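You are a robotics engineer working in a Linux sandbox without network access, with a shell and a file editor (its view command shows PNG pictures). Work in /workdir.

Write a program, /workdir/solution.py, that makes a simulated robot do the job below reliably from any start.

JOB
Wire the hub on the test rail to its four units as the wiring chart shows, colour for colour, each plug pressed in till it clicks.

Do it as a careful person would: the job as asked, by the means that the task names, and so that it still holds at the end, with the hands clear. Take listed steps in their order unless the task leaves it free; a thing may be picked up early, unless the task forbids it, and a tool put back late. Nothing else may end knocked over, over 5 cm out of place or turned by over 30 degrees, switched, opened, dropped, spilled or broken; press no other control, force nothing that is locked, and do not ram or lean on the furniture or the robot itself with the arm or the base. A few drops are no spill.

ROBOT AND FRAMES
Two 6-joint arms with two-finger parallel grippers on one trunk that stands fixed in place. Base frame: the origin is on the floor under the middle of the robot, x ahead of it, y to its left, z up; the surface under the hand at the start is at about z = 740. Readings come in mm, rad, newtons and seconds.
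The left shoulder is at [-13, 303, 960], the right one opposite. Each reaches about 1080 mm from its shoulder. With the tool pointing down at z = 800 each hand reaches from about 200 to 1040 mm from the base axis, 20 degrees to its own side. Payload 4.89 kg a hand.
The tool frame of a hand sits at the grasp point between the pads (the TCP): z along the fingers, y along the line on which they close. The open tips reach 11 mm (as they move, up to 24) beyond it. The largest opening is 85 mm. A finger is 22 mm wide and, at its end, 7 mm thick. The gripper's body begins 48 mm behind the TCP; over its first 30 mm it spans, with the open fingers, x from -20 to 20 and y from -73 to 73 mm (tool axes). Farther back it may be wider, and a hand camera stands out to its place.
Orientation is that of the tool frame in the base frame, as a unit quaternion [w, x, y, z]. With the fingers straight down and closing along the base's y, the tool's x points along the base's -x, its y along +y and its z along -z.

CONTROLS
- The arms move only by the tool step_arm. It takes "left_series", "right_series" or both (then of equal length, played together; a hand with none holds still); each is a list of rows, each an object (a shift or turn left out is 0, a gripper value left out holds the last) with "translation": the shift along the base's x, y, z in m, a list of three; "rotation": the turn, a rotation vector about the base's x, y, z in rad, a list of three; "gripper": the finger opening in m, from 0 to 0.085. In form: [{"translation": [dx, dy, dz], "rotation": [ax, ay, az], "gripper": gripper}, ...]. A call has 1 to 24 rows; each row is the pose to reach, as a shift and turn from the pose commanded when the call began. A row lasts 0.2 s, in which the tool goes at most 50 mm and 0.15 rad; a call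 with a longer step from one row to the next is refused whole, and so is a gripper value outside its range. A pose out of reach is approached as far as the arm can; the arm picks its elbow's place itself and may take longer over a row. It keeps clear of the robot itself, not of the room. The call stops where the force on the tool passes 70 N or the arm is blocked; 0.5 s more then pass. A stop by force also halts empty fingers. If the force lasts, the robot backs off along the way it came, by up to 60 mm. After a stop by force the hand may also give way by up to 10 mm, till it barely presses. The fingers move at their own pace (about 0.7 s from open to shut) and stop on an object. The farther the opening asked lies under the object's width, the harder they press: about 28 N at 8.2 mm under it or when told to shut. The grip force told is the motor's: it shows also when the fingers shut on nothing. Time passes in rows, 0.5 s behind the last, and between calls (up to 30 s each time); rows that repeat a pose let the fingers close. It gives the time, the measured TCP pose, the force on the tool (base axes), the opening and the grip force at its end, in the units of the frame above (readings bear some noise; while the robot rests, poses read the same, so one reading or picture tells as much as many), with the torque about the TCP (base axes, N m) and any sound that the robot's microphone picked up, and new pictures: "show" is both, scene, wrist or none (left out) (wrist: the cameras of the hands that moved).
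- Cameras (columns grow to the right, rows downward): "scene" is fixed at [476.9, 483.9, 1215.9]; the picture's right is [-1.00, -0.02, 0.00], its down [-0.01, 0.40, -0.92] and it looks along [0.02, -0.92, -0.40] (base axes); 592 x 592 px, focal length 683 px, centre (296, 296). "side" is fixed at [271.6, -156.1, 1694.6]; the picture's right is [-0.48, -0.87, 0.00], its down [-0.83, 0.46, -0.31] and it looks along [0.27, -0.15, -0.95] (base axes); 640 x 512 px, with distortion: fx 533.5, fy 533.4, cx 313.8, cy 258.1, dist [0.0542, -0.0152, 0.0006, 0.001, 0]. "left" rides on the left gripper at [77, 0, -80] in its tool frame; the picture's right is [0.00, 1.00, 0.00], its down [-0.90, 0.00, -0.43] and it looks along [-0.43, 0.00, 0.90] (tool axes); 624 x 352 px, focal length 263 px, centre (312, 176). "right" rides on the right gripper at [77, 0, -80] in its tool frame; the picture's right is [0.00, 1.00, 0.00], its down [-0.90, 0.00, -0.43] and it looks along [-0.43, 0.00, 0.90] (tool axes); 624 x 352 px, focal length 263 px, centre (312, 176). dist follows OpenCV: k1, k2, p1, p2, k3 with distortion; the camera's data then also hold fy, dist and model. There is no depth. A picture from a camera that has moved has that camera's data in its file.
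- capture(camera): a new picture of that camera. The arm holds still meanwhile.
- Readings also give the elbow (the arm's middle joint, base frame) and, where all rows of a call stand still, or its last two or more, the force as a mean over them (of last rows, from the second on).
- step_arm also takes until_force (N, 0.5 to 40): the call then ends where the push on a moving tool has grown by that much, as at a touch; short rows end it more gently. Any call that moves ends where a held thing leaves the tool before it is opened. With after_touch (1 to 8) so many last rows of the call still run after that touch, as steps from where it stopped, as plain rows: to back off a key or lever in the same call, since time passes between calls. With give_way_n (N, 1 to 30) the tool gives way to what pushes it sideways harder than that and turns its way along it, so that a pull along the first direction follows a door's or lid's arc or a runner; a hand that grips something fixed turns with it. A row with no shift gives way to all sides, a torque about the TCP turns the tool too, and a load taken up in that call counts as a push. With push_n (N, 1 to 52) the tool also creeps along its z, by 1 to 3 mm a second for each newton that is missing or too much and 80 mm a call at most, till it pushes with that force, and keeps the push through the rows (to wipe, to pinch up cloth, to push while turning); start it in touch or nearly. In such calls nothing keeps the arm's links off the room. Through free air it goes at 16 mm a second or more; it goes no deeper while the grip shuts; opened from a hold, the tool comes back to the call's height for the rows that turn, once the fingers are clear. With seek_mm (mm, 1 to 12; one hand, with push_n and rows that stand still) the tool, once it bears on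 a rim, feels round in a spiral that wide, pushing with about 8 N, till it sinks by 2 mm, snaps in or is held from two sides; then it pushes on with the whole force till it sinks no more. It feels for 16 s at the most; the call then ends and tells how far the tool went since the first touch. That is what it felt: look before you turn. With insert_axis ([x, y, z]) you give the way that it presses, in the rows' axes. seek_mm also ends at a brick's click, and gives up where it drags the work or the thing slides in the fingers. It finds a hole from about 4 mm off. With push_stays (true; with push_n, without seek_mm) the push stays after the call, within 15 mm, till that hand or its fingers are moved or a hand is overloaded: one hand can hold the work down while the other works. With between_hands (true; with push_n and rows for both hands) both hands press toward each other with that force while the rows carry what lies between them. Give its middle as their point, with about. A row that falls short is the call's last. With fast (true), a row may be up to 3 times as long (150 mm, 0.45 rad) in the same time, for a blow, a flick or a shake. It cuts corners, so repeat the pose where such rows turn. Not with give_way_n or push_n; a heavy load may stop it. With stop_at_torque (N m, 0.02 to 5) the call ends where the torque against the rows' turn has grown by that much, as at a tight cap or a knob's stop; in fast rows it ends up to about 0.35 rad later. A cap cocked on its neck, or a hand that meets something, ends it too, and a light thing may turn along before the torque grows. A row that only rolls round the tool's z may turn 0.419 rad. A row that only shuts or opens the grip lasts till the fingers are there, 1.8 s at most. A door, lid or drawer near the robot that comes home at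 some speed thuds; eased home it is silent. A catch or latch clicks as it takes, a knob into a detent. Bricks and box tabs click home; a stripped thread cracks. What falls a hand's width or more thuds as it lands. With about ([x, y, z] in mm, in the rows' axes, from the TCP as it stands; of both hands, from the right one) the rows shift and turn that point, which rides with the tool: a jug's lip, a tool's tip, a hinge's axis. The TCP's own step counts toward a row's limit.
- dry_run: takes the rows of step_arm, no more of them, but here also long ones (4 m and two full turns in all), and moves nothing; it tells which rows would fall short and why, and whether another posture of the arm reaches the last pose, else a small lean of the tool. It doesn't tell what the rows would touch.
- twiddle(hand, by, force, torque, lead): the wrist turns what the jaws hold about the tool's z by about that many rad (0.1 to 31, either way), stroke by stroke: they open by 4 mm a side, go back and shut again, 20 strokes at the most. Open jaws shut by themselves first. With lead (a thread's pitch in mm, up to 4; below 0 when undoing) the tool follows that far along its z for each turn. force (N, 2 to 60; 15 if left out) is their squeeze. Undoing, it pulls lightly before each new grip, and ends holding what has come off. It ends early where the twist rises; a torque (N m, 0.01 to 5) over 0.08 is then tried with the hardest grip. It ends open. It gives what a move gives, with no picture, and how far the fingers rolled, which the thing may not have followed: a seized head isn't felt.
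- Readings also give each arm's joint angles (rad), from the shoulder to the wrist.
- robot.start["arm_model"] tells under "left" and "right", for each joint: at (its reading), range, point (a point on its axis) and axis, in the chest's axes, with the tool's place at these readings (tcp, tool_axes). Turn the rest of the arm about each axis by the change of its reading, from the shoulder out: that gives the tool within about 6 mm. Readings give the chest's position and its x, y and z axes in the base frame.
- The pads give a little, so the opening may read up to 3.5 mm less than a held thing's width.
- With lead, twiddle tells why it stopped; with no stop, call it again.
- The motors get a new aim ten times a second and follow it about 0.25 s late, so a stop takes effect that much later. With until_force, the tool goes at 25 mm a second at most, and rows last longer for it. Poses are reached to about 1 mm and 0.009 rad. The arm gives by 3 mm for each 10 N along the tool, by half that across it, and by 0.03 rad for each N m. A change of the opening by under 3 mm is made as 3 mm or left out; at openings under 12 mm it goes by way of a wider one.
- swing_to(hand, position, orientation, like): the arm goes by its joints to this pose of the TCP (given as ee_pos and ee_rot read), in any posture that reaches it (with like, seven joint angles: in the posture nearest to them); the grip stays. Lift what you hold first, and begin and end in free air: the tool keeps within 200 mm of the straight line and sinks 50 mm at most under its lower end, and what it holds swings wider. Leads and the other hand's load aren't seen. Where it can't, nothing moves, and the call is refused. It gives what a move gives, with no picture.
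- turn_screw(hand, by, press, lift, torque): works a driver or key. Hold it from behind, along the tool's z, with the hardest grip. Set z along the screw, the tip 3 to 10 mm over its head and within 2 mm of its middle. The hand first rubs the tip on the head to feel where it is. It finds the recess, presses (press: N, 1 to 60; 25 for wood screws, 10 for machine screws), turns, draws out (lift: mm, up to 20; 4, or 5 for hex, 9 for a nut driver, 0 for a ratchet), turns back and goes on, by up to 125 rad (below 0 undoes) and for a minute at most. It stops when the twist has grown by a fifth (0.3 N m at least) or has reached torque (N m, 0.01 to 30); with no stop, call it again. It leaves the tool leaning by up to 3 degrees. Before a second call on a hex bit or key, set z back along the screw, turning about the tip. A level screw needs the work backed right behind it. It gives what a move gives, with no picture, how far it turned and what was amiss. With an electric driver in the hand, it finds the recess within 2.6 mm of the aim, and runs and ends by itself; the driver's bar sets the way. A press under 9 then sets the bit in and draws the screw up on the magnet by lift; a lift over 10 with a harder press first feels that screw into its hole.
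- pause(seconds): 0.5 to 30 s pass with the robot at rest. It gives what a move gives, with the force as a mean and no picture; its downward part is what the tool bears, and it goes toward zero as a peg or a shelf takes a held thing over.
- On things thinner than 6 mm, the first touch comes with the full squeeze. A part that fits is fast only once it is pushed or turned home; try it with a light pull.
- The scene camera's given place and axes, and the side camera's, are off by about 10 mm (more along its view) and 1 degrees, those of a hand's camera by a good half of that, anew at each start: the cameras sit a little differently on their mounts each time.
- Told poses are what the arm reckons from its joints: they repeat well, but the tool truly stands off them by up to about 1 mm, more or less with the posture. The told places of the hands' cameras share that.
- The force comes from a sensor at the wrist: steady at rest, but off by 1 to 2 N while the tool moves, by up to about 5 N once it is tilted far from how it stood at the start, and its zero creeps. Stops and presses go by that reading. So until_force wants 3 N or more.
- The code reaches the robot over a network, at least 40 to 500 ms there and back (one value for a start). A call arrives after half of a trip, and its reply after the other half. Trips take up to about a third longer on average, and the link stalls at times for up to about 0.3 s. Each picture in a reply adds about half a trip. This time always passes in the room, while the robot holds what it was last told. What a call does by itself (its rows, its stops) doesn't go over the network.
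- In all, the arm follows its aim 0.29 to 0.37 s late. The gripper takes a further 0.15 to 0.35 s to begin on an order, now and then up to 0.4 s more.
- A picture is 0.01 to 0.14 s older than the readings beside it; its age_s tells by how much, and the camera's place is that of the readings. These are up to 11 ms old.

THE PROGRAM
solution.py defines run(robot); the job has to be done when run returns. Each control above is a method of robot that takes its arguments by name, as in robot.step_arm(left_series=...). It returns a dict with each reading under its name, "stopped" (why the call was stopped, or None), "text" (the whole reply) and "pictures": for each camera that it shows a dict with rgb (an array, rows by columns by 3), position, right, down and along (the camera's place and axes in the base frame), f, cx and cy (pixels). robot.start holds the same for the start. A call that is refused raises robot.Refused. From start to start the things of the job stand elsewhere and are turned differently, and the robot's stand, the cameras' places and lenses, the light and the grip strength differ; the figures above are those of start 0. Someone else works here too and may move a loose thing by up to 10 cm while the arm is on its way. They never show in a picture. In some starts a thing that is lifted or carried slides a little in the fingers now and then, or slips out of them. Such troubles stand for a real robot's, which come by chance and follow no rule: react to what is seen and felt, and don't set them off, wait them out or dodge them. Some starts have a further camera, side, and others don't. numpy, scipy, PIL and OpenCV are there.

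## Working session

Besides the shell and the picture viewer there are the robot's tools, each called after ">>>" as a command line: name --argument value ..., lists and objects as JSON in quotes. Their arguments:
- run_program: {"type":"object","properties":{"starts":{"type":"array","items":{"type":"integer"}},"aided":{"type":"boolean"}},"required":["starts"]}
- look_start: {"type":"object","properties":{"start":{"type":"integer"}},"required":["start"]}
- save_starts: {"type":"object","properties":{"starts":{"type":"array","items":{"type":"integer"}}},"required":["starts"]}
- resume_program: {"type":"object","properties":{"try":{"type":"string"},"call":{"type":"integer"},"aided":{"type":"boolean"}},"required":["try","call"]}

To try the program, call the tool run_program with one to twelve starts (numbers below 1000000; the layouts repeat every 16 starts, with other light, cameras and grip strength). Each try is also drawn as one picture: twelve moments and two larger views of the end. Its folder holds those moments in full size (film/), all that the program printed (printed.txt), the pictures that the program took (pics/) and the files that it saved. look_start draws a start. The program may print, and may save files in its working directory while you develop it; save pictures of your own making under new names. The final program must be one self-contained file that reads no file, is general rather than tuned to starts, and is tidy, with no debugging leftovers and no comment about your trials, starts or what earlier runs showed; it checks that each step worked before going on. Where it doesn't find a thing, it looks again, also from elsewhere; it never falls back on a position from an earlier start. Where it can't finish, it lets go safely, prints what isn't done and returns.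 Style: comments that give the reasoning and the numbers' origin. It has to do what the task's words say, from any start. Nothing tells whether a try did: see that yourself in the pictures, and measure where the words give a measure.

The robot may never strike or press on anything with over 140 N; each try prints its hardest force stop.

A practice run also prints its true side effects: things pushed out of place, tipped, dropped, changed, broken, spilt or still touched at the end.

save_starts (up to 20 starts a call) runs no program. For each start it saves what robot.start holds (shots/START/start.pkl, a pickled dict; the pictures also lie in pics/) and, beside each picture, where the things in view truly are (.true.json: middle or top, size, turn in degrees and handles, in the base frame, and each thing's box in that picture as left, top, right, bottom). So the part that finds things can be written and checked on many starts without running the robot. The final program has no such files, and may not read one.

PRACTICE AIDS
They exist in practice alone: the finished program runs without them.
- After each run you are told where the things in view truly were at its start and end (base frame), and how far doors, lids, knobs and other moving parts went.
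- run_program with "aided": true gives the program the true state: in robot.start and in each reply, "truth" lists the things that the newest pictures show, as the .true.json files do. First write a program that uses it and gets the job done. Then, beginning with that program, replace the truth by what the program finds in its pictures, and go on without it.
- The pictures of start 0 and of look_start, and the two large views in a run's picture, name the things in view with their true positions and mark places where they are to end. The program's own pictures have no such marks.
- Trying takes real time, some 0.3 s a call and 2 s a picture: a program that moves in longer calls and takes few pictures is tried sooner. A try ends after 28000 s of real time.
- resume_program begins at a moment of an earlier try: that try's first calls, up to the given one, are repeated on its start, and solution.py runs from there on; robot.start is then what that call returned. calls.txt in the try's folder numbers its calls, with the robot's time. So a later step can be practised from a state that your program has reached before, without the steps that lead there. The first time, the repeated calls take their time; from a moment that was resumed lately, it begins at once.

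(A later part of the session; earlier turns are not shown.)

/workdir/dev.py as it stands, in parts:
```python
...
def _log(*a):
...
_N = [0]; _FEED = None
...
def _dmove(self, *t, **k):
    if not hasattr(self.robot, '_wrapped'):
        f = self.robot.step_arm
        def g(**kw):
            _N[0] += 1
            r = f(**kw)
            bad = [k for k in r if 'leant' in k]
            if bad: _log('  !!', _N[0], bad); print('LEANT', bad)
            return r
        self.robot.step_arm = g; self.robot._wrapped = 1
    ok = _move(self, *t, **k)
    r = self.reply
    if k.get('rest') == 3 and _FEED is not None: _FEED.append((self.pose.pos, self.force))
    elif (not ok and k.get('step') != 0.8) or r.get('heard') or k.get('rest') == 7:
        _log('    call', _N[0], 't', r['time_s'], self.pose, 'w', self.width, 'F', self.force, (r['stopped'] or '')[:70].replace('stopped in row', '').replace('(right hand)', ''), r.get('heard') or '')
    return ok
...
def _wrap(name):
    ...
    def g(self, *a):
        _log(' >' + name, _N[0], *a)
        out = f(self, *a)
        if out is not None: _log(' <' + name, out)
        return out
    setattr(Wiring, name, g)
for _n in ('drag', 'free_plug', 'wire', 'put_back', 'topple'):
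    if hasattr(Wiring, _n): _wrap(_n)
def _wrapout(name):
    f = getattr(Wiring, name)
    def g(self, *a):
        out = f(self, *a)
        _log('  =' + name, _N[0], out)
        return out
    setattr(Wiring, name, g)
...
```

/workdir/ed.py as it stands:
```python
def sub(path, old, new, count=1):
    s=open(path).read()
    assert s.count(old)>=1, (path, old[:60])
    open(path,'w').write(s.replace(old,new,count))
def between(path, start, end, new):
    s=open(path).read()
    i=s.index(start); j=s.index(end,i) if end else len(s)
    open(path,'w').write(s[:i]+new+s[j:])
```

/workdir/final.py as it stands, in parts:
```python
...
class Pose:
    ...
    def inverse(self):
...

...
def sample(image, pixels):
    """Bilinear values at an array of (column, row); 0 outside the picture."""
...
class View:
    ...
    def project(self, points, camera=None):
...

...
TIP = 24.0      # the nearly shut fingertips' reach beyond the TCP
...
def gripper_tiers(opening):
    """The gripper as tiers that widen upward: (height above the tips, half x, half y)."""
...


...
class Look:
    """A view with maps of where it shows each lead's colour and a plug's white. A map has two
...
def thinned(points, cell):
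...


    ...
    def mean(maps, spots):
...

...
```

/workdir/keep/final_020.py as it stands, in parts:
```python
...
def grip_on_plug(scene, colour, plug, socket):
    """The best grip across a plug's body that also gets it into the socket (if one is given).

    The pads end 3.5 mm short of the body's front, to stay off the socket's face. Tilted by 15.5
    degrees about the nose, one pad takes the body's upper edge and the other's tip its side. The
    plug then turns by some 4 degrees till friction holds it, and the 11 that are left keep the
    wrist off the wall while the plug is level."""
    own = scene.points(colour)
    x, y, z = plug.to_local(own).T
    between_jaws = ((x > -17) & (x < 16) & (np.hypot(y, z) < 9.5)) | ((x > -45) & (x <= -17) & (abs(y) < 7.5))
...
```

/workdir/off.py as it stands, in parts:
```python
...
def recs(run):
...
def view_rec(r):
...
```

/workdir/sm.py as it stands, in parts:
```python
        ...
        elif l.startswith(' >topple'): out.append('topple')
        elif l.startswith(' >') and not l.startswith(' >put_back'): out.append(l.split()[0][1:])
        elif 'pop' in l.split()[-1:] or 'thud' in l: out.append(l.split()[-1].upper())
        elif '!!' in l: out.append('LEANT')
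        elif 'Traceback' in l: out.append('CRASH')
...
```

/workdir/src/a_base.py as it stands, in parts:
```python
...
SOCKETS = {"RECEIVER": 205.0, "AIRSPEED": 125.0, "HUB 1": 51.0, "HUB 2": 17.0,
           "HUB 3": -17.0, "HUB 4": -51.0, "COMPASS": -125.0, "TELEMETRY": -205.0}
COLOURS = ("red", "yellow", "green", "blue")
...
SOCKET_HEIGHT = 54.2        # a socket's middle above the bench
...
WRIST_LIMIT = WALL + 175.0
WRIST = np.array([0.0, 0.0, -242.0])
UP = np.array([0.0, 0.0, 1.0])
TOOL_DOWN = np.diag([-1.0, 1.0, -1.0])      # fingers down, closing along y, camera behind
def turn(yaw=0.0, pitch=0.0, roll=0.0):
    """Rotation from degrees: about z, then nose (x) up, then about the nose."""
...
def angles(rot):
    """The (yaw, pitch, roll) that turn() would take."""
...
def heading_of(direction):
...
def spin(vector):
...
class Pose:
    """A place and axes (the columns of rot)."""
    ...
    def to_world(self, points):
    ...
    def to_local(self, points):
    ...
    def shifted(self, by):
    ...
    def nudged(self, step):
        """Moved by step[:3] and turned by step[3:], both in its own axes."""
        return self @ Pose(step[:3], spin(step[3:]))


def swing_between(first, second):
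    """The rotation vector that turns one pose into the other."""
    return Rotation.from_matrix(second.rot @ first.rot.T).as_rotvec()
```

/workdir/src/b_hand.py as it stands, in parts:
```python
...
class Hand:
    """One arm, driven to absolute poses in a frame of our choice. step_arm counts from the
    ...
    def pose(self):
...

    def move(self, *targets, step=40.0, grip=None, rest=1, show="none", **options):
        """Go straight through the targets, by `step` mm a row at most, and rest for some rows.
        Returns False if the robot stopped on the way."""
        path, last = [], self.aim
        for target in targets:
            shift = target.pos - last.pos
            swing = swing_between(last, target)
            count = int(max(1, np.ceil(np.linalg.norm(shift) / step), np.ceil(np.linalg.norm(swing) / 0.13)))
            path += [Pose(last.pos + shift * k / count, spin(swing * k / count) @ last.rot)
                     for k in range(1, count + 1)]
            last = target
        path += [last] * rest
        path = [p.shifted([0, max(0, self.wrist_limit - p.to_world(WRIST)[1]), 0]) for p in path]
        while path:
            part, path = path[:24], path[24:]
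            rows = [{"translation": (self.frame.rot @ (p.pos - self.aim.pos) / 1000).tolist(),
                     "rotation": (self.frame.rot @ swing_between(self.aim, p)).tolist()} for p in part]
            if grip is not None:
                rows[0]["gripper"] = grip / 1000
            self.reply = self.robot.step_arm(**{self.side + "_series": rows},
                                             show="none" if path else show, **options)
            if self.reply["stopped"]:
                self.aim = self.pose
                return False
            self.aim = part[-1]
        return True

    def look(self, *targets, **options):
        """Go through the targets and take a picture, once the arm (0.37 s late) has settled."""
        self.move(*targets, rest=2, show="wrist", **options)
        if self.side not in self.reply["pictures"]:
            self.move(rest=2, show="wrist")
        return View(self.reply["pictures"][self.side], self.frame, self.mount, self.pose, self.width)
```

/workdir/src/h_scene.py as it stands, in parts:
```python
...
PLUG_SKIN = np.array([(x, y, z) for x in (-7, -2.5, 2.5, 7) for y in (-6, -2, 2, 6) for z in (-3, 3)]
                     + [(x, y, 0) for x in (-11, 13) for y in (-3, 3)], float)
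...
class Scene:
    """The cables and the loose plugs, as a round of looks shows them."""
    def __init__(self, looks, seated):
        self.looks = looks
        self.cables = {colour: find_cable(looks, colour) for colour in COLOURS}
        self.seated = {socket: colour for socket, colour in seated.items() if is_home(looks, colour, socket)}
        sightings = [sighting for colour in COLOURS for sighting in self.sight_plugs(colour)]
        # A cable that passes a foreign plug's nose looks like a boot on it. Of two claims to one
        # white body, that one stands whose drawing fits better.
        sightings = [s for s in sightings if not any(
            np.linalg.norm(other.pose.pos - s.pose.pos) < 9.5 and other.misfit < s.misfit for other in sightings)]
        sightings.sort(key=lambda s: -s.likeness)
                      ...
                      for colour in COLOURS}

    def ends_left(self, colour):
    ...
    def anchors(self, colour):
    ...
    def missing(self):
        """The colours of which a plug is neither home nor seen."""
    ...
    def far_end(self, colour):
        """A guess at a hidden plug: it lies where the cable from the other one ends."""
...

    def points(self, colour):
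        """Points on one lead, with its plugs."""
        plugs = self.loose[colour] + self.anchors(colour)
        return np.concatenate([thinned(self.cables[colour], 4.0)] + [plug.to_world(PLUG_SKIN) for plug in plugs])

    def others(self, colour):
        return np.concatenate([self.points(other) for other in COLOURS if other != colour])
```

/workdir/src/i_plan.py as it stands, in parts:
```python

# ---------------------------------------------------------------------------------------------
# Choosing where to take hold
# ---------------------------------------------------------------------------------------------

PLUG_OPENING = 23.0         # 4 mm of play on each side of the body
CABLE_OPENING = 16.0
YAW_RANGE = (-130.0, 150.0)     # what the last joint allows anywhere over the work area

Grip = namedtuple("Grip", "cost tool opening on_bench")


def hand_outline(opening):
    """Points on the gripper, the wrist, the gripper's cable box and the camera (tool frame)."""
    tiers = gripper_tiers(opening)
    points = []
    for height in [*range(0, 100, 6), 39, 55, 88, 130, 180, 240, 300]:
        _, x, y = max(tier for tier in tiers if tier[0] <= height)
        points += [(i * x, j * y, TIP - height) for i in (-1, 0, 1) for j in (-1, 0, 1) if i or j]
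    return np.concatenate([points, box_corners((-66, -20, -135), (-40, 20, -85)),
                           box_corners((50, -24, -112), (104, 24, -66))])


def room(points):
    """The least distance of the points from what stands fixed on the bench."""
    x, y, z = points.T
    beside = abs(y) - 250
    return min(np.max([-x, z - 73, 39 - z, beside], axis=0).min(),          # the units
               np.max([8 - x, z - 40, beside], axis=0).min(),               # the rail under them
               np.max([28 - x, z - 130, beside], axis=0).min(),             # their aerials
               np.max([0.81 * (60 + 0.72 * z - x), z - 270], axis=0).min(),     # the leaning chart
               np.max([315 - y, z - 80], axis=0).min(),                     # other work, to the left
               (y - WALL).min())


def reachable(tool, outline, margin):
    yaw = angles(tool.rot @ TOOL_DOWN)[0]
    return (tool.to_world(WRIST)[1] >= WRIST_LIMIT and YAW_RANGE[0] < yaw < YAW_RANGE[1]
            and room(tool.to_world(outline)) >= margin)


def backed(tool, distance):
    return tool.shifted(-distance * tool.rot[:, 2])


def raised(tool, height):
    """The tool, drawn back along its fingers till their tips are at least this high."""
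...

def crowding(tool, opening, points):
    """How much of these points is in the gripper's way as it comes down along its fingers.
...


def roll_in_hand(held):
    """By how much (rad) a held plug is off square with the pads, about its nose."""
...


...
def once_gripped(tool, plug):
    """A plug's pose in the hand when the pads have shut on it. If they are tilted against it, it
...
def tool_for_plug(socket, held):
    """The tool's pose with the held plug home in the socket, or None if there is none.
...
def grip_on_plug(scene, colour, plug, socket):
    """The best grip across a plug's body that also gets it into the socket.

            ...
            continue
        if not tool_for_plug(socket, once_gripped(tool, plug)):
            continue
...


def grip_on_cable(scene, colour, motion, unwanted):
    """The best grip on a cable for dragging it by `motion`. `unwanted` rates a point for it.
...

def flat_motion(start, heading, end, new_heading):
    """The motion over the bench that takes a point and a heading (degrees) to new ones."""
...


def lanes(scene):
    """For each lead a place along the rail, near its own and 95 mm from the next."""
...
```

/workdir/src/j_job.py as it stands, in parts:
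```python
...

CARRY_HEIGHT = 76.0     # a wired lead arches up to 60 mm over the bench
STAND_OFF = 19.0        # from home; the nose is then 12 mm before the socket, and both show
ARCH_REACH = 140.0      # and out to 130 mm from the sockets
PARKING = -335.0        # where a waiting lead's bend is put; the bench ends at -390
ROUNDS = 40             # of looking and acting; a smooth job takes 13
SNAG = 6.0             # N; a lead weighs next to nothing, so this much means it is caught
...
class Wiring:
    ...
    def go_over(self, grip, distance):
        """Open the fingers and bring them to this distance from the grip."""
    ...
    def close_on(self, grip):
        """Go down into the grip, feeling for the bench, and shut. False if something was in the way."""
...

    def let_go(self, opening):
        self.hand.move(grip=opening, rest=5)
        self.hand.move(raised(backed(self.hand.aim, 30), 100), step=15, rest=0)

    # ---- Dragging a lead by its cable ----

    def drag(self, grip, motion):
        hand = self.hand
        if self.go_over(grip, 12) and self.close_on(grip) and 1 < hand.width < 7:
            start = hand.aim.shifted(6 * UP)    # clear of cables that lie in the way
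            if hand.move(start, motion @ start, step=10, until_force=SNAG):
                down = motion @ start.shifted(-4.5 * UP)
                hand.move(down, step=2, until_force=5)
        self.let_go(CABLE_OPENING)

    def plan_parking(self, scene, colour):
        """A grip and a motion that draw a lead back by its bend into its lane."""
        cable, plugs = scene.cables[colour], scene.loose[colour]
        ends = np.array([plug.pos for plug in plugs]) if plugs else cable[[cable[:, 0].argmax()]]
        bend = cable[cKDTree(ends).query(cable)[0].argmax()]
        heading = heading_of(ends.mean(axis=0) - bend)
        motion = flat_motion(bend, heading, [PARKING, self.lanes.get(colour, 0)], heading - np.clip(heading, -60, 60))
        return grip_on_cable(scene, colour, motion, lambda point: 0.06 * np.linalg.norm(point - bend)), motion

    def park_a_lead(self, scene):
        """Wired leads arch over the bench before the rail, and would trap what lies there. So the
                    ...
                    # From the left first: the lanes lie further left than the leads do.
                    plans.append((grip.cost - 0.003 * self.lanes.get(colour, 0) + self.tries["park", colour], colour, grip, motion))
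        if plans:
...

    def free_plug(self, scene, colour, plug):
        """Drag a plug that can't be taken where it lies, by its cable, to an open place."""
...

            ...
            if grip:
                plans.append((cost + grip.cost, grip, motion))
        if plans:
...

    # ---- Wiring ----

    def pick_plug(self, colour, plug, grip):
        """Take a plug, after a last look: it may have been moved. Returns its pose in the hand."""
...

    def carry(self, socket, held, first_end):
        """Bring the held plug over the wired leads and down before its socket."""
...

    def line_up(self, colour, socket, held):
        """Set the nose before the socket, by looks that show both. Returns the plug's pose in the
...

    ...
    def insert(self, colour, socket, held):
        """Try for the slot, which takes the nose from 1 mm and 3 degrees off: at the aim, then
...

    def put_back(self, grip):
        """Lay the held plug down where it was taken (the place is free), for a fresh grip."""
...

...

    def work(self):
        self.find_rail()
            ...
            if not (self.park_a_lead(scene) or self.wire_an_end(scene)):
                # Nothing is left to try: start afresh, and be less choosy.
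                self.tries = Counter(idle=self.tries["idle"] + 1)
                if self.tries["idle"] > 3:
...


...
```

View /workdir/v/a.png

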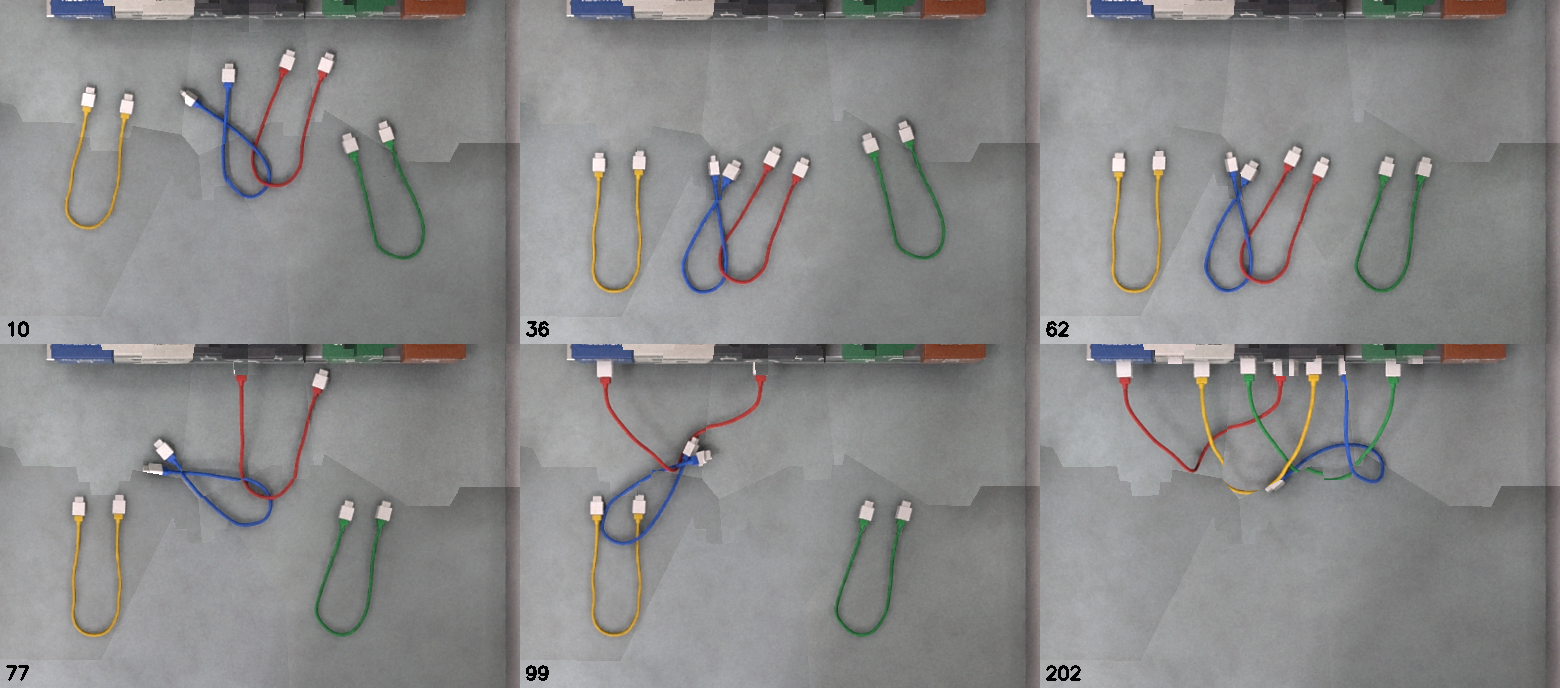

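```bash
cd /workdir && cat > t24.py <<'EOF'
from off import *
R=recs('022_start6'); ims=[]
P=np.array([-150,20,4.])
c=[]
for r in R[1:17]:
    if not r[3].any(): r=(r[0],r[1],R[12][2],R[12][3],R[12][2].inverse()@r[4],r[5])
    v=view_rec(r); p=v.project(P); L=Look(v)
    if 70<p[0]<550 and 70<p[1]<280 and sample(L.clear,p[None])[0]>.9: c.append((np.linalg.norm(v.camera.pos-P),v,p))
for d,v,p in sorted(c,key=lambda x:x[0])[:3]:
    x,y=p.astype(int); ims.append(cv2.resize(np.uint8(np.clip(v.rgb[y-70:y+70,x-70:x+70,::-1]*1.3,0,255)),None,fx=3.5,fy=3.5,interpolation=cv2.INTER_CUBIC)); print(d)
cv2.imwrite('v/a.png',np.hstack(ims))
EOF
python t24.py
```

```text
310.19774244428754
349.37702577045496
356.77706600561464
```

View /workdir/v/a.png

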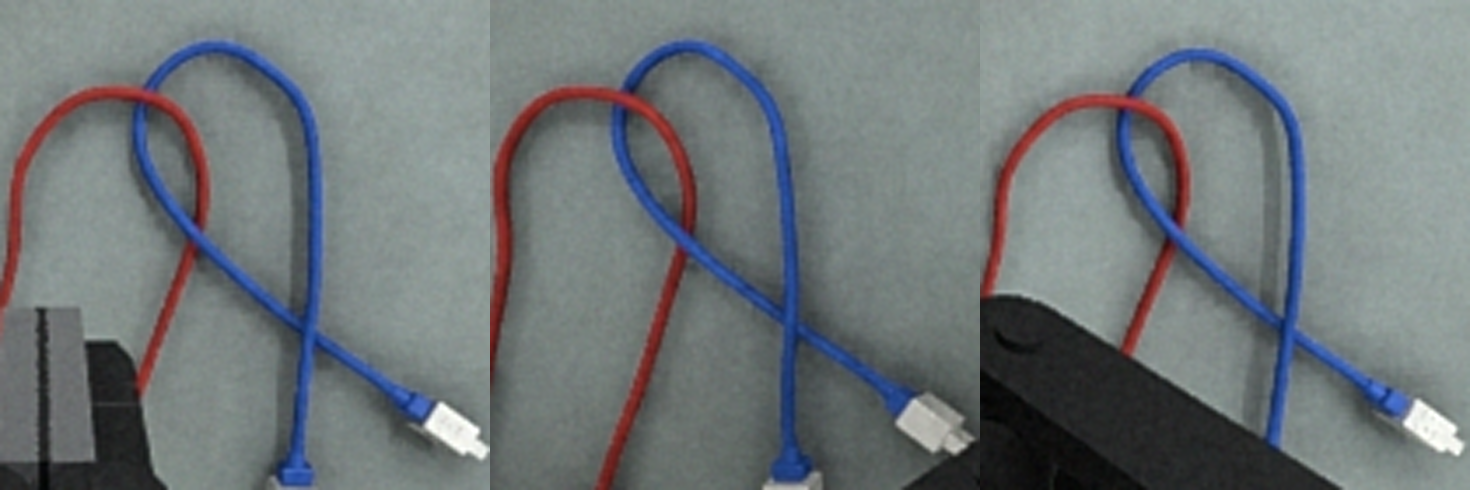

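```bash
cd /workdir && grep -o "\['stopped'.*" runs/023_start6/printed.txt | cut -c330-900; grep -o "\['stopped'.*" runs/023_start6/printed.txt | cut -c1-120
```

```text
 of reach, approached as far as the arm can', "right joints allow a turn about the tool's z of", 'chest position', 'chest axes', 'head pan, tilt', 'truth', 'pictures']
llow a turn about the tool's z of", 'chest position', 'chest axes', 'head pan, tilt', 'truth', 'pictures']
llow a turn about the tool's z of", 'chest position', 'chest axes', 'head pan, tilt', 'truth', 'pictures']
['stopped', 'text', 'time_s', 'left_ee_pos', 'left_ee_rot', 'left_ft_force', 'left_torque', 'left_grip_width', 'left_gri
['stopped', 'text', 'time_s', 'left_ee_pos', 'left_ee_rot', 'left_ft_force', 'left_torque', 'left_grip_width', 'left_gri
['stopped', 'text', 'time_s', 'left_ee_pos', 'left_ee_rot', 'left_ft_force', 'left_torque', 'left_grip_width', 'left_gri
```

```bash
cd /workdir && python - <<'EOF'
from ed import *
# ---- hand
between('src/b_hand.py','    def move(self','    def look(self','''    def rows(self, poses):
        return [{"translation": (self.frame.rot @ (pose.pos - self.aim.pos) / 1000).tolist(),
                 "rotation": (self.frame.rot @ swing_between(self.aim, pose)).tolist()} for pose in poses]

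    def can_go(self, *targets):
        """Whether the arm gets through the targets without meeting a joint's end or the trunk."""
        return "fall short" not in self.robot.dry_run(**{self.side + "_series": self.rows(targets)})["text"]

    def move(self, *targets, step=40.0, grip=None, rest=1, show="none", **options):
        """Go straight through the targets, by `step` mm a row at most, and rest for some rows.
        Returns False if the arm stopped or fell short; it then counts from where it is."""
        path, last = [], self.aim
        for target in targets:
            shift = target.pos - last.pos
            swing = swing_between(last, target)
            count = int(max(1, np.ceil(np.linalg.norm(shift) / step), np.ceil(np.linalg.norm(swing) / 0.13)))
            path += [Pose(last.pos + shift * k / count, spin(swing * k / count) @ last.rot)
                     for k in range(1, count + 1)]
            last = target
        path += [last] * rest
        path = [p.shifted([0, max(0, self.wrist_limit - p.to_world(WRIST)[1]), 0]) for p in path]
        while path:
            part, path = path[:24], path[24:]
            rows = self.rows(part)
            if grip is not None:
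                rows[0]["gripper"] = grip / 1000
            self.reply = self.robot.step_arm(**{self.side + "_series": rows},
                                             show="none" if path else show, **options)
            if self.reply["stopped"] or "out of reach" in self.reply["text"]:
                self.aim = self.pose
                return False
            self.aim = part[-1]
        return True

''')
# ---- plan
between('src/i_plan.py','def reachable','def backed','''def reachable(tool, outline, margin):
    return tool.to_world(WRIST)[1] >= WRIST_LIMIT and room(tool.to_world(outline)) >= margin


def yaw_of(tool):
    return angles(tool.rot @ TOOL_DOWN)[0]


''')
sub('src/i_plan.py','''YAW_RANGE = (-130.0, 150.0)     # what the last joint allows anywhere over the work area
''','''CARRY_HEIGHT = 76.0         # a wired lead arches up to 60 mm over the bench
ARCH_REACH = 140.0          # and out to 130 mm from the sockets
STAND_OFF = 19.0            # from home; the nose is then 12 mm before the socket, and both show
''')
between('src/i_plan.py','def crowding','def roll_in_hand','''def intrusion(tool, opening, points):
    """How deep each point lies inside the gripper (mm; below 0 outside)."""
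    x, y, z = tool.to_local(points).T
    return np.max([np.min([half_x - abs(x), half_y - abs(y), TIP - z - height], axis=0)
                   for height, half_x, half_y in gripper_tiers(opening)], axis=0)


def crowding(tool, opening, points):
    """How much of these points is in the gripper's way as it comes down along its fingers.
    A cable that only the upper parts meet is brushed aside and counts less, unless a socket
    holds it there."""
    by_the_tips = tool.to_local(points)[:, 2] > TIP - 18
    stiff = (points[:, 0] > -55) & (points[:, 2] > 40)
    share = np.clip((intrusion(tool, opening, points) + 3.5) / 3, 0, 1)
    return float(np.sum(share * np.where(by_the_tips | stiff, 1, 0.15)))


''')
between('src/i_plan.py','def grip_on_cable','def flat_motion','''def carry_path(tool, held, socket, first_end):
    """The poses that bring a held plug over the wired leads and down before its socket."""
    front = tool_for_plug(socket, held).shifted([-STAND_OFF, 0, 0])
    over = front.shifted((CARRY_HEIGHT - SOCKET_HEIGHT) * UP)
    start = tool.shifted(max(0, CARRY_HEIGHT - (tool @ held).pos[2]) * UP)
    if first_end:
        # Sideways first, so that the other end is dragged along outside the arches.
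        way = Pose([min(start.pos[0], -70), *over.pos[1:]], over.rot)
    else:
        # The lead is too short for a detour. The hand has turned before it nears the units.
        way = Pose(over.pos + (start.pos - over.pos) * 0.25, over.rot)
        way.pos[0] = min(way.pos[0], -60)
    return start, way, over, front


def grip_on_cable(scene, colour, motion, unwanted):
    """The best grip on a cable for dragging it by `motion`. `unwanted` rates a point for it.
    The tool may lean along the cable, which reaches what lies by the wall."""
    cable, own, others = scene.cables[colour], scene.points(colour), scene.others(colour)
    arches = others[others[:, 2] > 18]
    outline = hand_outline(CABLE_OPENING)
    best = None
    for point in sorted(thinned(cable, 6.0), key=unwanted):
        if unwanted(point) >= (best.cost if best else np.inf):
            break
        near = cable[np.linalg.norm(cable - point, axis=1) < 9]
        if len(near) < 5 or any(np.linalg.norm(plug.pos - point) < 34 for plug in scene.loose[colour]):
            continue
        middle = near.mean(axis=0)
        yaw = heading_of(np.linalg.svd(near[:, :2] - middle[:2])[2][0])
        x, y, z = Pose(middle, turn(yaw)).to_local(own).T
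        points = np.concatenate([own[(abs(y) > 6) | (abs(z) > 25)], others])
        for flip, lean in itertools.product((0, 180), (-15, 15, -30, 30, -45)):
            rot = turn(yaw + flip, lean) @ TOOL_DOWN
            # The pads' lowest corners go 10 mm under the cable, or down to the bench.
            corner = rot @ [11 * np.sign(lean), 0, TIP]
            tool = Pose([*middle[:2], max(middle[2] - 10, 0.3)] - corner, rot)
            end = motion @ tool
            cost = unwanted(point) + 0.03 * abs(lean) + 0.002 * abs(yaw_of(tool))
            # The last joint allows these yaws anywhere over the work area.
            if (best and best.cost < cost or not -130 < yaw_of(tool) < 150 or not -130 < yaw_of(end) < 150
                    or abs(yaw_of(end) - yaw_of(tool)) > 150 or tool.to_world(outline)[:, 2].min() < 0
                    or not all(reachable(pose, outline, 6) for pose in (tool, raised(tool, 90), end))):
                continue
            # On its way the gripper would hook a wired lead's arch and pull it out.
            way = [tool.towards(end, share) for share in np.linspace(0.15, 1, 7)]
            if any((intrusion(pose, 3, arches) > 8).any() for pose in way):
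                continue
            cost += crowding(tool, CABLE_OPENING, points) + 0.3 * crowding(end, CABLE_OPENING, others)
            if not best or cost < best.cost:
                best = Grip(cost, tool, CABLE_OPENING, middle[2] < 10)
    return best


''')
sub('src/a_base.py','''        return self @ Pose(step[:3], spin(step[3:]))
''','''        return self @ Pose(step[:3], spin(step[3:]))

    def towards(self, other, share):
        return Pose(self.pos + share * (other.pos - self.pos), spin(share * swing_between(self, other)) @ self.rot)
''')
sub('src/b_hand.py','''            shift = target.pos - last.pos
            swing = swing_between(last, target)
            count = int(max(1, np.ceil(np.linalg.norm(shift) / step), np.ceil(np.linalg.norm(swing) / 0.13)))
            path += [Pose(last.pos + shift * k / count, spin(swing * k / count) @ last.rot)
                     for k in range(1, count + 1)]
''','''            shift, swing = np.linalg.norm(target.pos - last.pos), np.linalg.norm(swing_between(last, target))
            count = int(np.ceil(max(1, shift / step, swing / 0.13)))
            path += [last.towards(target, k / count) for k in range(1, count + 1)]
''')
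open('src/i_plan.py','a').write('''

# ---------------------------------------------------------------------------------------------
# Choosing the order. A lead is a springy U, so its second plug follows the first; where that
# one comes to lie decides whether it can be taken.
# ---------------------------------------------------------------------------------------------

def side_of(plug, other):
    """1 if the other plug's leg of the U lies to the left of this one's, else -1."""
    return 1 if other.to_world([-90, 0, 0])[1] > plug.to_world([-90, 0, 0])[1] else -1


def trouble_of_start(scene, colour, plug, socket, chart, waiting):
    """How awkward a lead's second end gets if it is begun with this plug and socket, while the
    `waiting` leads lie where they are and the rest are wired."""
    # The tilted grip for a socket by the wall holds best while the lead's other end is free.
    trouble = 10 * any(SOCKETS[second] < WRIST_LIMIT for second in chart[colour] if second != socket)
    for other in scene.loose[colour]:
        if other is plug:
            continue
        side = side_of(plug, other)
        away = side * (plug.pos[1] - SOCKETS[socket])
        # A plug that is carried toward its fellow closes the U and overturns it.
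        trouble += np.clip(-0.3 * away, 0, 10)
        # Carried away from it, it opens the U. The fellow stays 112 mm before the socket and as
        # far aside, or trails by up to 205 and 150 mm after a long way.
        lag = np.exp(-max(away, 0) / 95)
        x, y = -205 + 93 * lag, SOCKETS[socket] + side * (150 - 38 * lag)
        trouble += 0.1 * (max(0, WRIST_LIMIT - 60 - y) + max(0, y - 270))
        for lead in set(COLOURS) - {colour}:
            if lead in waiting:
                gap = np.linalg.norm(scene.points(lead)[:, :2] - [x, y], axis=1).min(initial=45)
                trouble += 0.15 * (45 - gap)
            else:
                a, b = (SOCKETS[end] for end in chart[lead])
                trouble += 10 * max(0, 1.3 - np.hypot(x / ARCH_REACH, (y - (a + b) / 2) / (abs(a - b) / 2 + 15)))
    return trouble


def outlook(scene, chart, waiting):
    """The least trouble in all, over the orders in which the waiting leads may be wired."""
    return min((outlook(scene, chart, waiting - {colour})
                + min((trouble_of_start(scene, colour, plug, socket, chart, waiting)
                       for plug in scene.loose[colour] for socket in chart[colour]), default=0)
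                for colour in waiting), default=0)
''')
# ---- job
between('src/j_job.py','CARRY_HEIGHT = 76.0','PARKING =','')
between('src/j_job.py','    def let_go(self','    def plan_parking','''    def let_go(self, opening):
        """Open a little, and wider once clear, so that no cable stays caught between the fingers."""
        hand = self.hand
        hand.move(grip=opening, rest=5)
        hand.move(backed(hand.aim, 20), step=10)
        hand.move(raised(hand.aim, 110), step=15, grip=50, rest=0)

    # ---- Dragging a lead by its cable ----

    def drag(self, plans):
        """Carry out the best of these plans (cost, count, grip, motion) that the arm can do."""
        hand = self.hand
        for _, count, grip, motion in sorted(plans, key=lambda plan: plan[0]):
            if not hand.can_go(raised(grip.tool, 100), grip.tool, motion @ grip.tool, raised(motion @ grip.tool, 110)):
                continue
            self.tries[count] += 1
            if self.go_over(grip, 12) and self.close_on(grip) and 1 < hand.width < 7:
                start = hand.aim.shifted(6 * UP)    # clear of cables that lie in the way
                if hand.move(start, motion @ start, step=10, until_force=SNAG):
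                    hand.move(motion @ start.shifted(-4.5 * UP), step=2, until_force=5)
            self.let_go(CABLE_OPENING)
            return True
        return False

''')
between('src/j_job.py','                    plans.append((grip.cost - 0.003','    def free_plug','''                    cost = grip.cost - 0.003 * self.lanes.get(colour, 0) + self.tries["park", colour]
                    plans.append((cost, ("park", colour), grip, motion))
        return self.drag(plans)

''')
between('src/j_job.py','                plans.append((cost + grip.cost, grip, motion))','    # ---- Wiring ----','''                plans.append((cost + grip.cost, ("free", colour), grip, motion))
        return self.drag(plans)

''')
between('src/j_job.py','    def carry(self','    def line_up','''    def draw_back(self, held):
        """If the held plug's nose is in a socket, pull it out straight."""
        x, _, z = (self.hand.aim @ held).pos
        if x > -20 and z > 40:
            self.hand.move(self.hand.aim.shifted([-14, 0, 0]), step=1.5)

    def carry(self, socket, held, first_end):
        self.draw_back(held)
        return bool(tool_for_plug(socket, held)) and self.hand.move(
            *carry_path(self.hand.aim, held, socket, first_end), step=10, until_force=SNAG)

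''')
between('src/j_job.py','    def put_back','    def work(self)','''    def lay_down(self, spot, *way):
        """Bring the held plug this way and down, till it or the fingers touch the bench."""
        hand = self.hand
        if hand.move(*way, step=10, until_force=SNAG) and hand.move(raised(spot, 18), step=10, until_force=SNAG):
            hand.move(spot.shifted(UP), step=1.5, until_force=4)

    def wire(self, scene, colour, plug, socket, grip):
        """Take a plug to its socket. Returns False, with nothing moved, if the arm can't."""
        hand, first_end = self.hand, scene.ends_left(colour) == 2
        path = carry_path(grip.tool, once_gripped(grip.tool, plug), socket, first_end)
        if not hand.can_go(raised(grip.tool, 100), grip.tool, *path):
            return False
        self.tries["wire", colour] += 1
        held = self.pick_plug(colour, plug, grip)
        if held and self.carry(socket, held, first_end) and self.insert(colour, socket, held):
            self.seated[socket] = colour
            self.tries["wire", colour] = self.tries["free", colour] = 0
        elif held and hand.width > 8:
            # Back to where it was taken, which is a free place, for a fresh grip.
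            spot = grip.tool.shifted([min(0, -50 - grip.tool.pos[0]), 0, 0])
            self.lay_down(spot, raised(hand.aim, CARRY_HEIGHT), raised(spot, CARRY_HEIGHT))
        self.let_go(PLUG_OPENING)
        return True

    def lay_anew(self, scene, colour):
        """Lift a lead by one plug, even a wired one, till it hangs free of the others and
        untwists; then lay it in the widest gap. Returns whether it could be taken."""
        hand = self.hand
        others = cKDTree(scene.others(colour)[:, :2])
        lane = max(np.arange(-90, 240, 10.0), key=lambda y: min(
            others.query([(x, y) for x in range(-340, -170, 20)])[0].min(), 150) - 0.05 * abs(y - 50))
        plans = [(grip_on_plug(scene, colour, plug, None), plug) for plug in scene.anchors(colour) or scene.loose[colour]]
        for grip, plug in sorted((plan for plan in plans if plan[0]), key=lambda plan: plan[0].cost):
            spot = raised(Pose([-190, lane, 5], np.eye(3)) @ plug.inverse() @ grip.tool, 3)
            high = spot.shifted([-40, 0, 290])
            if grip.cost < 10 and hand.can_go(raised(grip.tool, 100), grip.tool, raised(grip.tool, 100), high, spot):
                self.tries["anew", colour] += 1
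                held = self.pick_plug(colour, plug, grip)
                if held:
                    self.draw_back(held)
                    self.seated = {socket: wired for socket, wired in self.seated.items() if wired != colour}
                    self.lay_down(spot, raised(hand.aim, CARRY_HEIGHT), high)
                    for count in ("park", "free", "wire"):
                        self.tries[count, colour] = 0
                self.let_go(PLUG_OPENING)
                return True
        return False

    def options(self, scene, colour):
        """Each way to go on with a lead, best first, as (cost, plug, socket, grip or None)."""
        sockets = [socket for socket in self.chart[colour] if socket not in scene.seated]
        options = []
        for plug, socket in itertools.product(scene.loose[colour], sockets):
            grip = grip_on_plug(scene, colour, plug, socket)
            cost = min(grip.cost, 8) if grip else 8
            if len(sockets) == 2:
                cost += trouble_of_start(scene, colour, plug, socket, self.chart, scene.waiting)
            options.append((cost, plug, socket, grip))
        if colour in scene.missing() and scene.far_end(colour):
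            options.append((25, scene.far_end(colour), None, None))
        return sorted(options, key=lambda option: option[0])

    def go_on_with(self, scene, colour, options):
        """Wire an end of this lead, or else better its lie. Returns whether anything was done."""
        failed, freed, relaid = (self.tries[count, colour] for count in ("wire", "free", "anew"))
        begun = scene.ends_left(colour) == 1
        for _, plug, socket, grip in options:
            if grip and grip.cost < 3.5 and failed < 2 and self.wire(scene, colour, plug, socket, grip):
                return True
            # A begun lead's plug that stands on edge is held so by the cable's twist.
            on_edge = begun and abs(angles(plug.rot)[2]) > 55
            if freed < 2 and failed < 2 and not on_edge and self.free_plug(scene, colour, plug):
                return True
            if grip and grip.cost < 8 + 2 * relaid and failed < 2 and self.wire(scene, colour, plug, socket, grip):
                return True
        return relaid < 3 and self.lay_anew(scene, colour)

    def wire_an_end(self, scene):
        """Finish a lead that is begun, else begin the one that leaves the least trouble."""
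        plans = []
        for colour in filter(scene.ends_left, COLOURS):
            options = self.options(scene, colour)
            rank = options[0][0] if options else 30
            rank += 4 * self.tries["anew", colour] + outlook(scene, self.chart, scene.waiting - {colour})
            plans.append((colour in scene.waiting, rank, colour, options))
        return any(self.go_on_with(scene, colour, options) for _, _, colour, options in sorted(plans))

''')
sub('src/j_job.py','''                # Nothing is left to try: start afresh, and be less choosy.
''','''                # Nothing is left to try: start counting afresh.
''')
sub('src/i_plan.py','if not tool_for_plug(socket, once_gripped(tool, plug)):','if socket and not tool_for_plug(socket, once_gripped(tool, plug)):')
sub('src/i_plan.py','that also gets it into the socket.','that also gets it into the socket (if one is given).')
sub('src/h_scene.py','''        sightings = [sighting for''','''        self.waiting = {colour for colour in COLOURS if self.ends_left(colour) == 2}
        sightings = [sighting for''')
between('src/h_scene.py','    def points(self','    def others','''    def points(self, colour):
        """Points on one lead, with its plugs."""
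        plugs = self.loose[colour] + self.anchors(colour)
        return np.concatenate([self.coarse_cables[colour]] + [plug.to_world(PLUG_SKIN) for plug in plugs])

''')
sub('src/h_scene.py','''        self.seated = {socket''','''        self.coarse_cables = {colour: thinned(cable, 4.0) for colour, cable in self.cables.items()}
        self.seated = {socket''')
# ---- dev
between('dev.py',"for _n in ('drag'",'def _wrapout',"for _n in ('free_plug', 'wire', 'lay_anew', 'lay_down'): _wrap(_n)\n_over = Wiring.go_over\ndef _dover(self, grip, d):\n    if d == 12: _log(' >drag', _N[0], grip)\n    return _over(self, grip, d)\nWiring.go_over = _dover\n_can = Hand.can_go\ndef _dcan(self, *t):\n    out = _can(self, *t); _N[0] += 1\n    if not out: _log('  =cannot', _N[0], t)\n    return out\nHand.can_go = _dcan\n")
sub('dev.py',"if out is not None: _log(' <' + name, out)","if out is not None and out is not True: _log(' <' + name, out)")
sub('dev.py',"(r['stopped'] or '')[:70]","(r['stopped'] or ('' if ok else 'SHORT'))[:70]")
sub('sm.py',"not l.startswith(' >put_back')","not l.startswith(' >put_back') and not l.startswith(' >lay_down')")
sub('sm.py',"elif '!!' in l","elif '=cannot' in l: out[-1]+='[cannot]'\n        elif l.startswith(' <') and 'False' in l: out[-1]+='~'\n        elif 'SHORT' in l: out.append('SHORT')\n        elif '!!' in l")
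EOF
./build.sh
cat > t25.py <<'EOF'
from off import *
import sys
CH={'red': ['RECEIVER', 'HUB 2'], 'yellow': ['AIRSPEED', 'HUB 3'], 'green': ['HUB 1', 'COMPASS'], 'blue': ['HUB 4', 'TELEMETRY']}
import re
for run in sys.argv[1:]:
    L=open(f'runs/{run}/log.txt').read().split('\n')
    i=next(i for i,l in enumerate(L) if l.startswith(' >wire')); n=int(re.search(r'looks (\d+)',[l for l in L[:i] if l.startswith('SURVEY')][-1])[1])
    R=recs(run); s=Scene([Look(view_rec(r)) for r in R[n:n+7]],{})
    W=Wiring.__new__(Wiring); W.chart=CH; t=time.time()
    print(run,{c[0]:[round(p.pos[1]) for p in s.loose[c]] for c in COLOURS})
    waiting=set(COLOURS); o=[]
    while waiting:
        b=min((trouble_of_start(s,c,p,k,CH,waiting)+outlook(s,CH,waiting-{c}),trouble_of_start(s,c,p,k,CH,waiting),c,k,round(p.pos[1])) for c in waiting for p in s.loose[c] for k in CH[c])
        o.append('%s%d>%s(%.1f)'%(b[2][0],b[4],b[3],b[1])); waiting=waiting-{b[2]}
    print('   ',*o,'%.1fs'%(time.time()-t))
EOF
python t25.py 020_start{1,2,4,5,12,14} 022_start{7,8,9,10,11,13,15}
```

```text
020_start1 {'r': [-62, -9], 'y': [104, 147], 'g': [-96, -146], 'b': [122, 74]}
    r-9>HUB 2(2.7) g-96>HUB 1(0.0) b74>TELEMETRY(0.0) y104>HUB 3(0.2) 0.0s
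020_start2 {'r': [-67, -16], 'y': [193, 145], 'g': [-105, -160], 'b': [93, 41]}
    y145>AIRSPEED(0.0) r-16>HUB 2(2.6) g-105>HUB 1(0.0) b41>TELEMETRY(0.0) 0.0s
020_start4 {'r': [-75, -14], 'y': [191, 139], 'g': [-96, -149], 'b': [100, 39]}
    y139>AIRSPEED(0.0) r-14>HUB 2(1.9) g-96>HUB 1(0.0) b39>TELEMETRY(0.0) 0.0s
020_start5 {'r': [-37, 16], 'y': [184, 134], 'g': [-165, -113], 'b': [32, 81]}
    r16>HUB 2(0.0) b32>TELEMETRY(0.0) g-113>HUB 1(0.0) y134>AIRSPEED(0.0) 0.0s
020_start12 {'r': [-56, -6], 'y': [155, 188], 'g': [-90, -126], 'b': [35, 81]}
    g-126>COMPASS(0.4) y155>AIRSPEED(0.0) r-6>HUB 2(1.6) b35>TELEMETRY(0.0) 0.0s
020_start14 {'r': [-57, -5], 'y': [178, 232], 'g': [-143, -163], 'b': [15, 89]}
    r-5>HUB 2(0.0) b15>TELEMETRY(0.0) g-143>HUB 1(0.0) y178>AIRSPEED(0.0) 0.0s
022_start7 {'r': [-56, 0], 'y': [142, 201], 'g': [-111, -159], 'b': [110, 44]}
    y142>AIRSPEED(0.0) r0>HUB 2(1.3) b44>TELEMETRY(0.0) g-111>HUB 1(0.0) 0.0s
022_start8 {'r': [-66, -20], 'y': [193, 244], 'g': [-81, -120], 'b': [32, 81]}
    r-20>HUB 2(0.0) g-120>COMPASS(0.0) b32>TELEMETRY(0.0) y193>AIRSPEED(0.0) 0.0s
022_start9 {'r': [-54, -22], 'y': [161, 115], 'g': [-180, -129], 'b': [85, 34]}
    r-22>HUB 2(0.9) b34>TELEMETRY(0.0) g-129>HUB 1(0.0) y115>HUB 3(0.0) 0.0s
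022_start10 {'r': [-147, -97], 'y': [125, 183], 'g': [-52, -6], 'b': [10, 55]}
    r-97>HUB 2(0.0) g-6>HUB 1(0.0) b10>TELEMETRY(0.0) y125>AIRSPEED(0.0) 0.0s
022_start11 {'r': [76, 37], 'y': [93, 113], 'g': [-168, -116], 'b': [-58, -9]}
    b-58>TELEMETRY(0.0) y113>AIRSPEED(0.0) g-116>HUB 1(0.0) r37>HUB 2(0.0) 0.0s
022_start13 {'r': [-50, 2], 'y': [171, 86], 'g': [-162, -111], 'b': [28, 67]}
    y86>HUB 3(0.0) r2>HUB 2(0.4) b28>TELEMETRY(0.0) g-111>HUB 1(0.0) 0.0s
022_start15 {'r': [-55, -7], 'y': [134, 187], 'g': [-88, -119], 'b': [43, 93]}
    g-119>COMPASS(0.0) y134>AIRSPEED(0.0) r-7>HUB 2(1.5) b43>TELEMETRY(0.0) 0.0s
```

```bash
cd /workdir; ls; wc -l src/*.py
```

```text
build.sh
common.py
dev.py
e0.npy
ed.py
final.py
fl.sh
keep
lg.sh
lib0.py
map.py
off.py
pics
runs
shots
sm.py
solution.py
src
st.py
start0
t1.py
t10.py
t11.py
t12.py
t13.py
t14.py
t15.py
t16.py
t17.py
t18.py
t19.py
t2.py
t20.py
t21.py
t22.py
t23.py
t24.py
t25.py
t3.py
t4.py
t5.py
t6.py
t7.py
t8.py
t9.py
top.py
v
x3.py
x4.py
   84 src/a_base.py
   79 src/b_hand.py
   46 src/c_view.py
   31 src/collect.py
  104 src/d_rail.py
  169 src/e_leads.py
  104 src/f_fit.py
   31 src/g_chart.py
  110 src/h_scene.py
  252 src/i_plan.py
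  398 src/j_job.py
    8 src/x0.py
   35 src/x1.py
   34 src/x2.py
 1485 total
```

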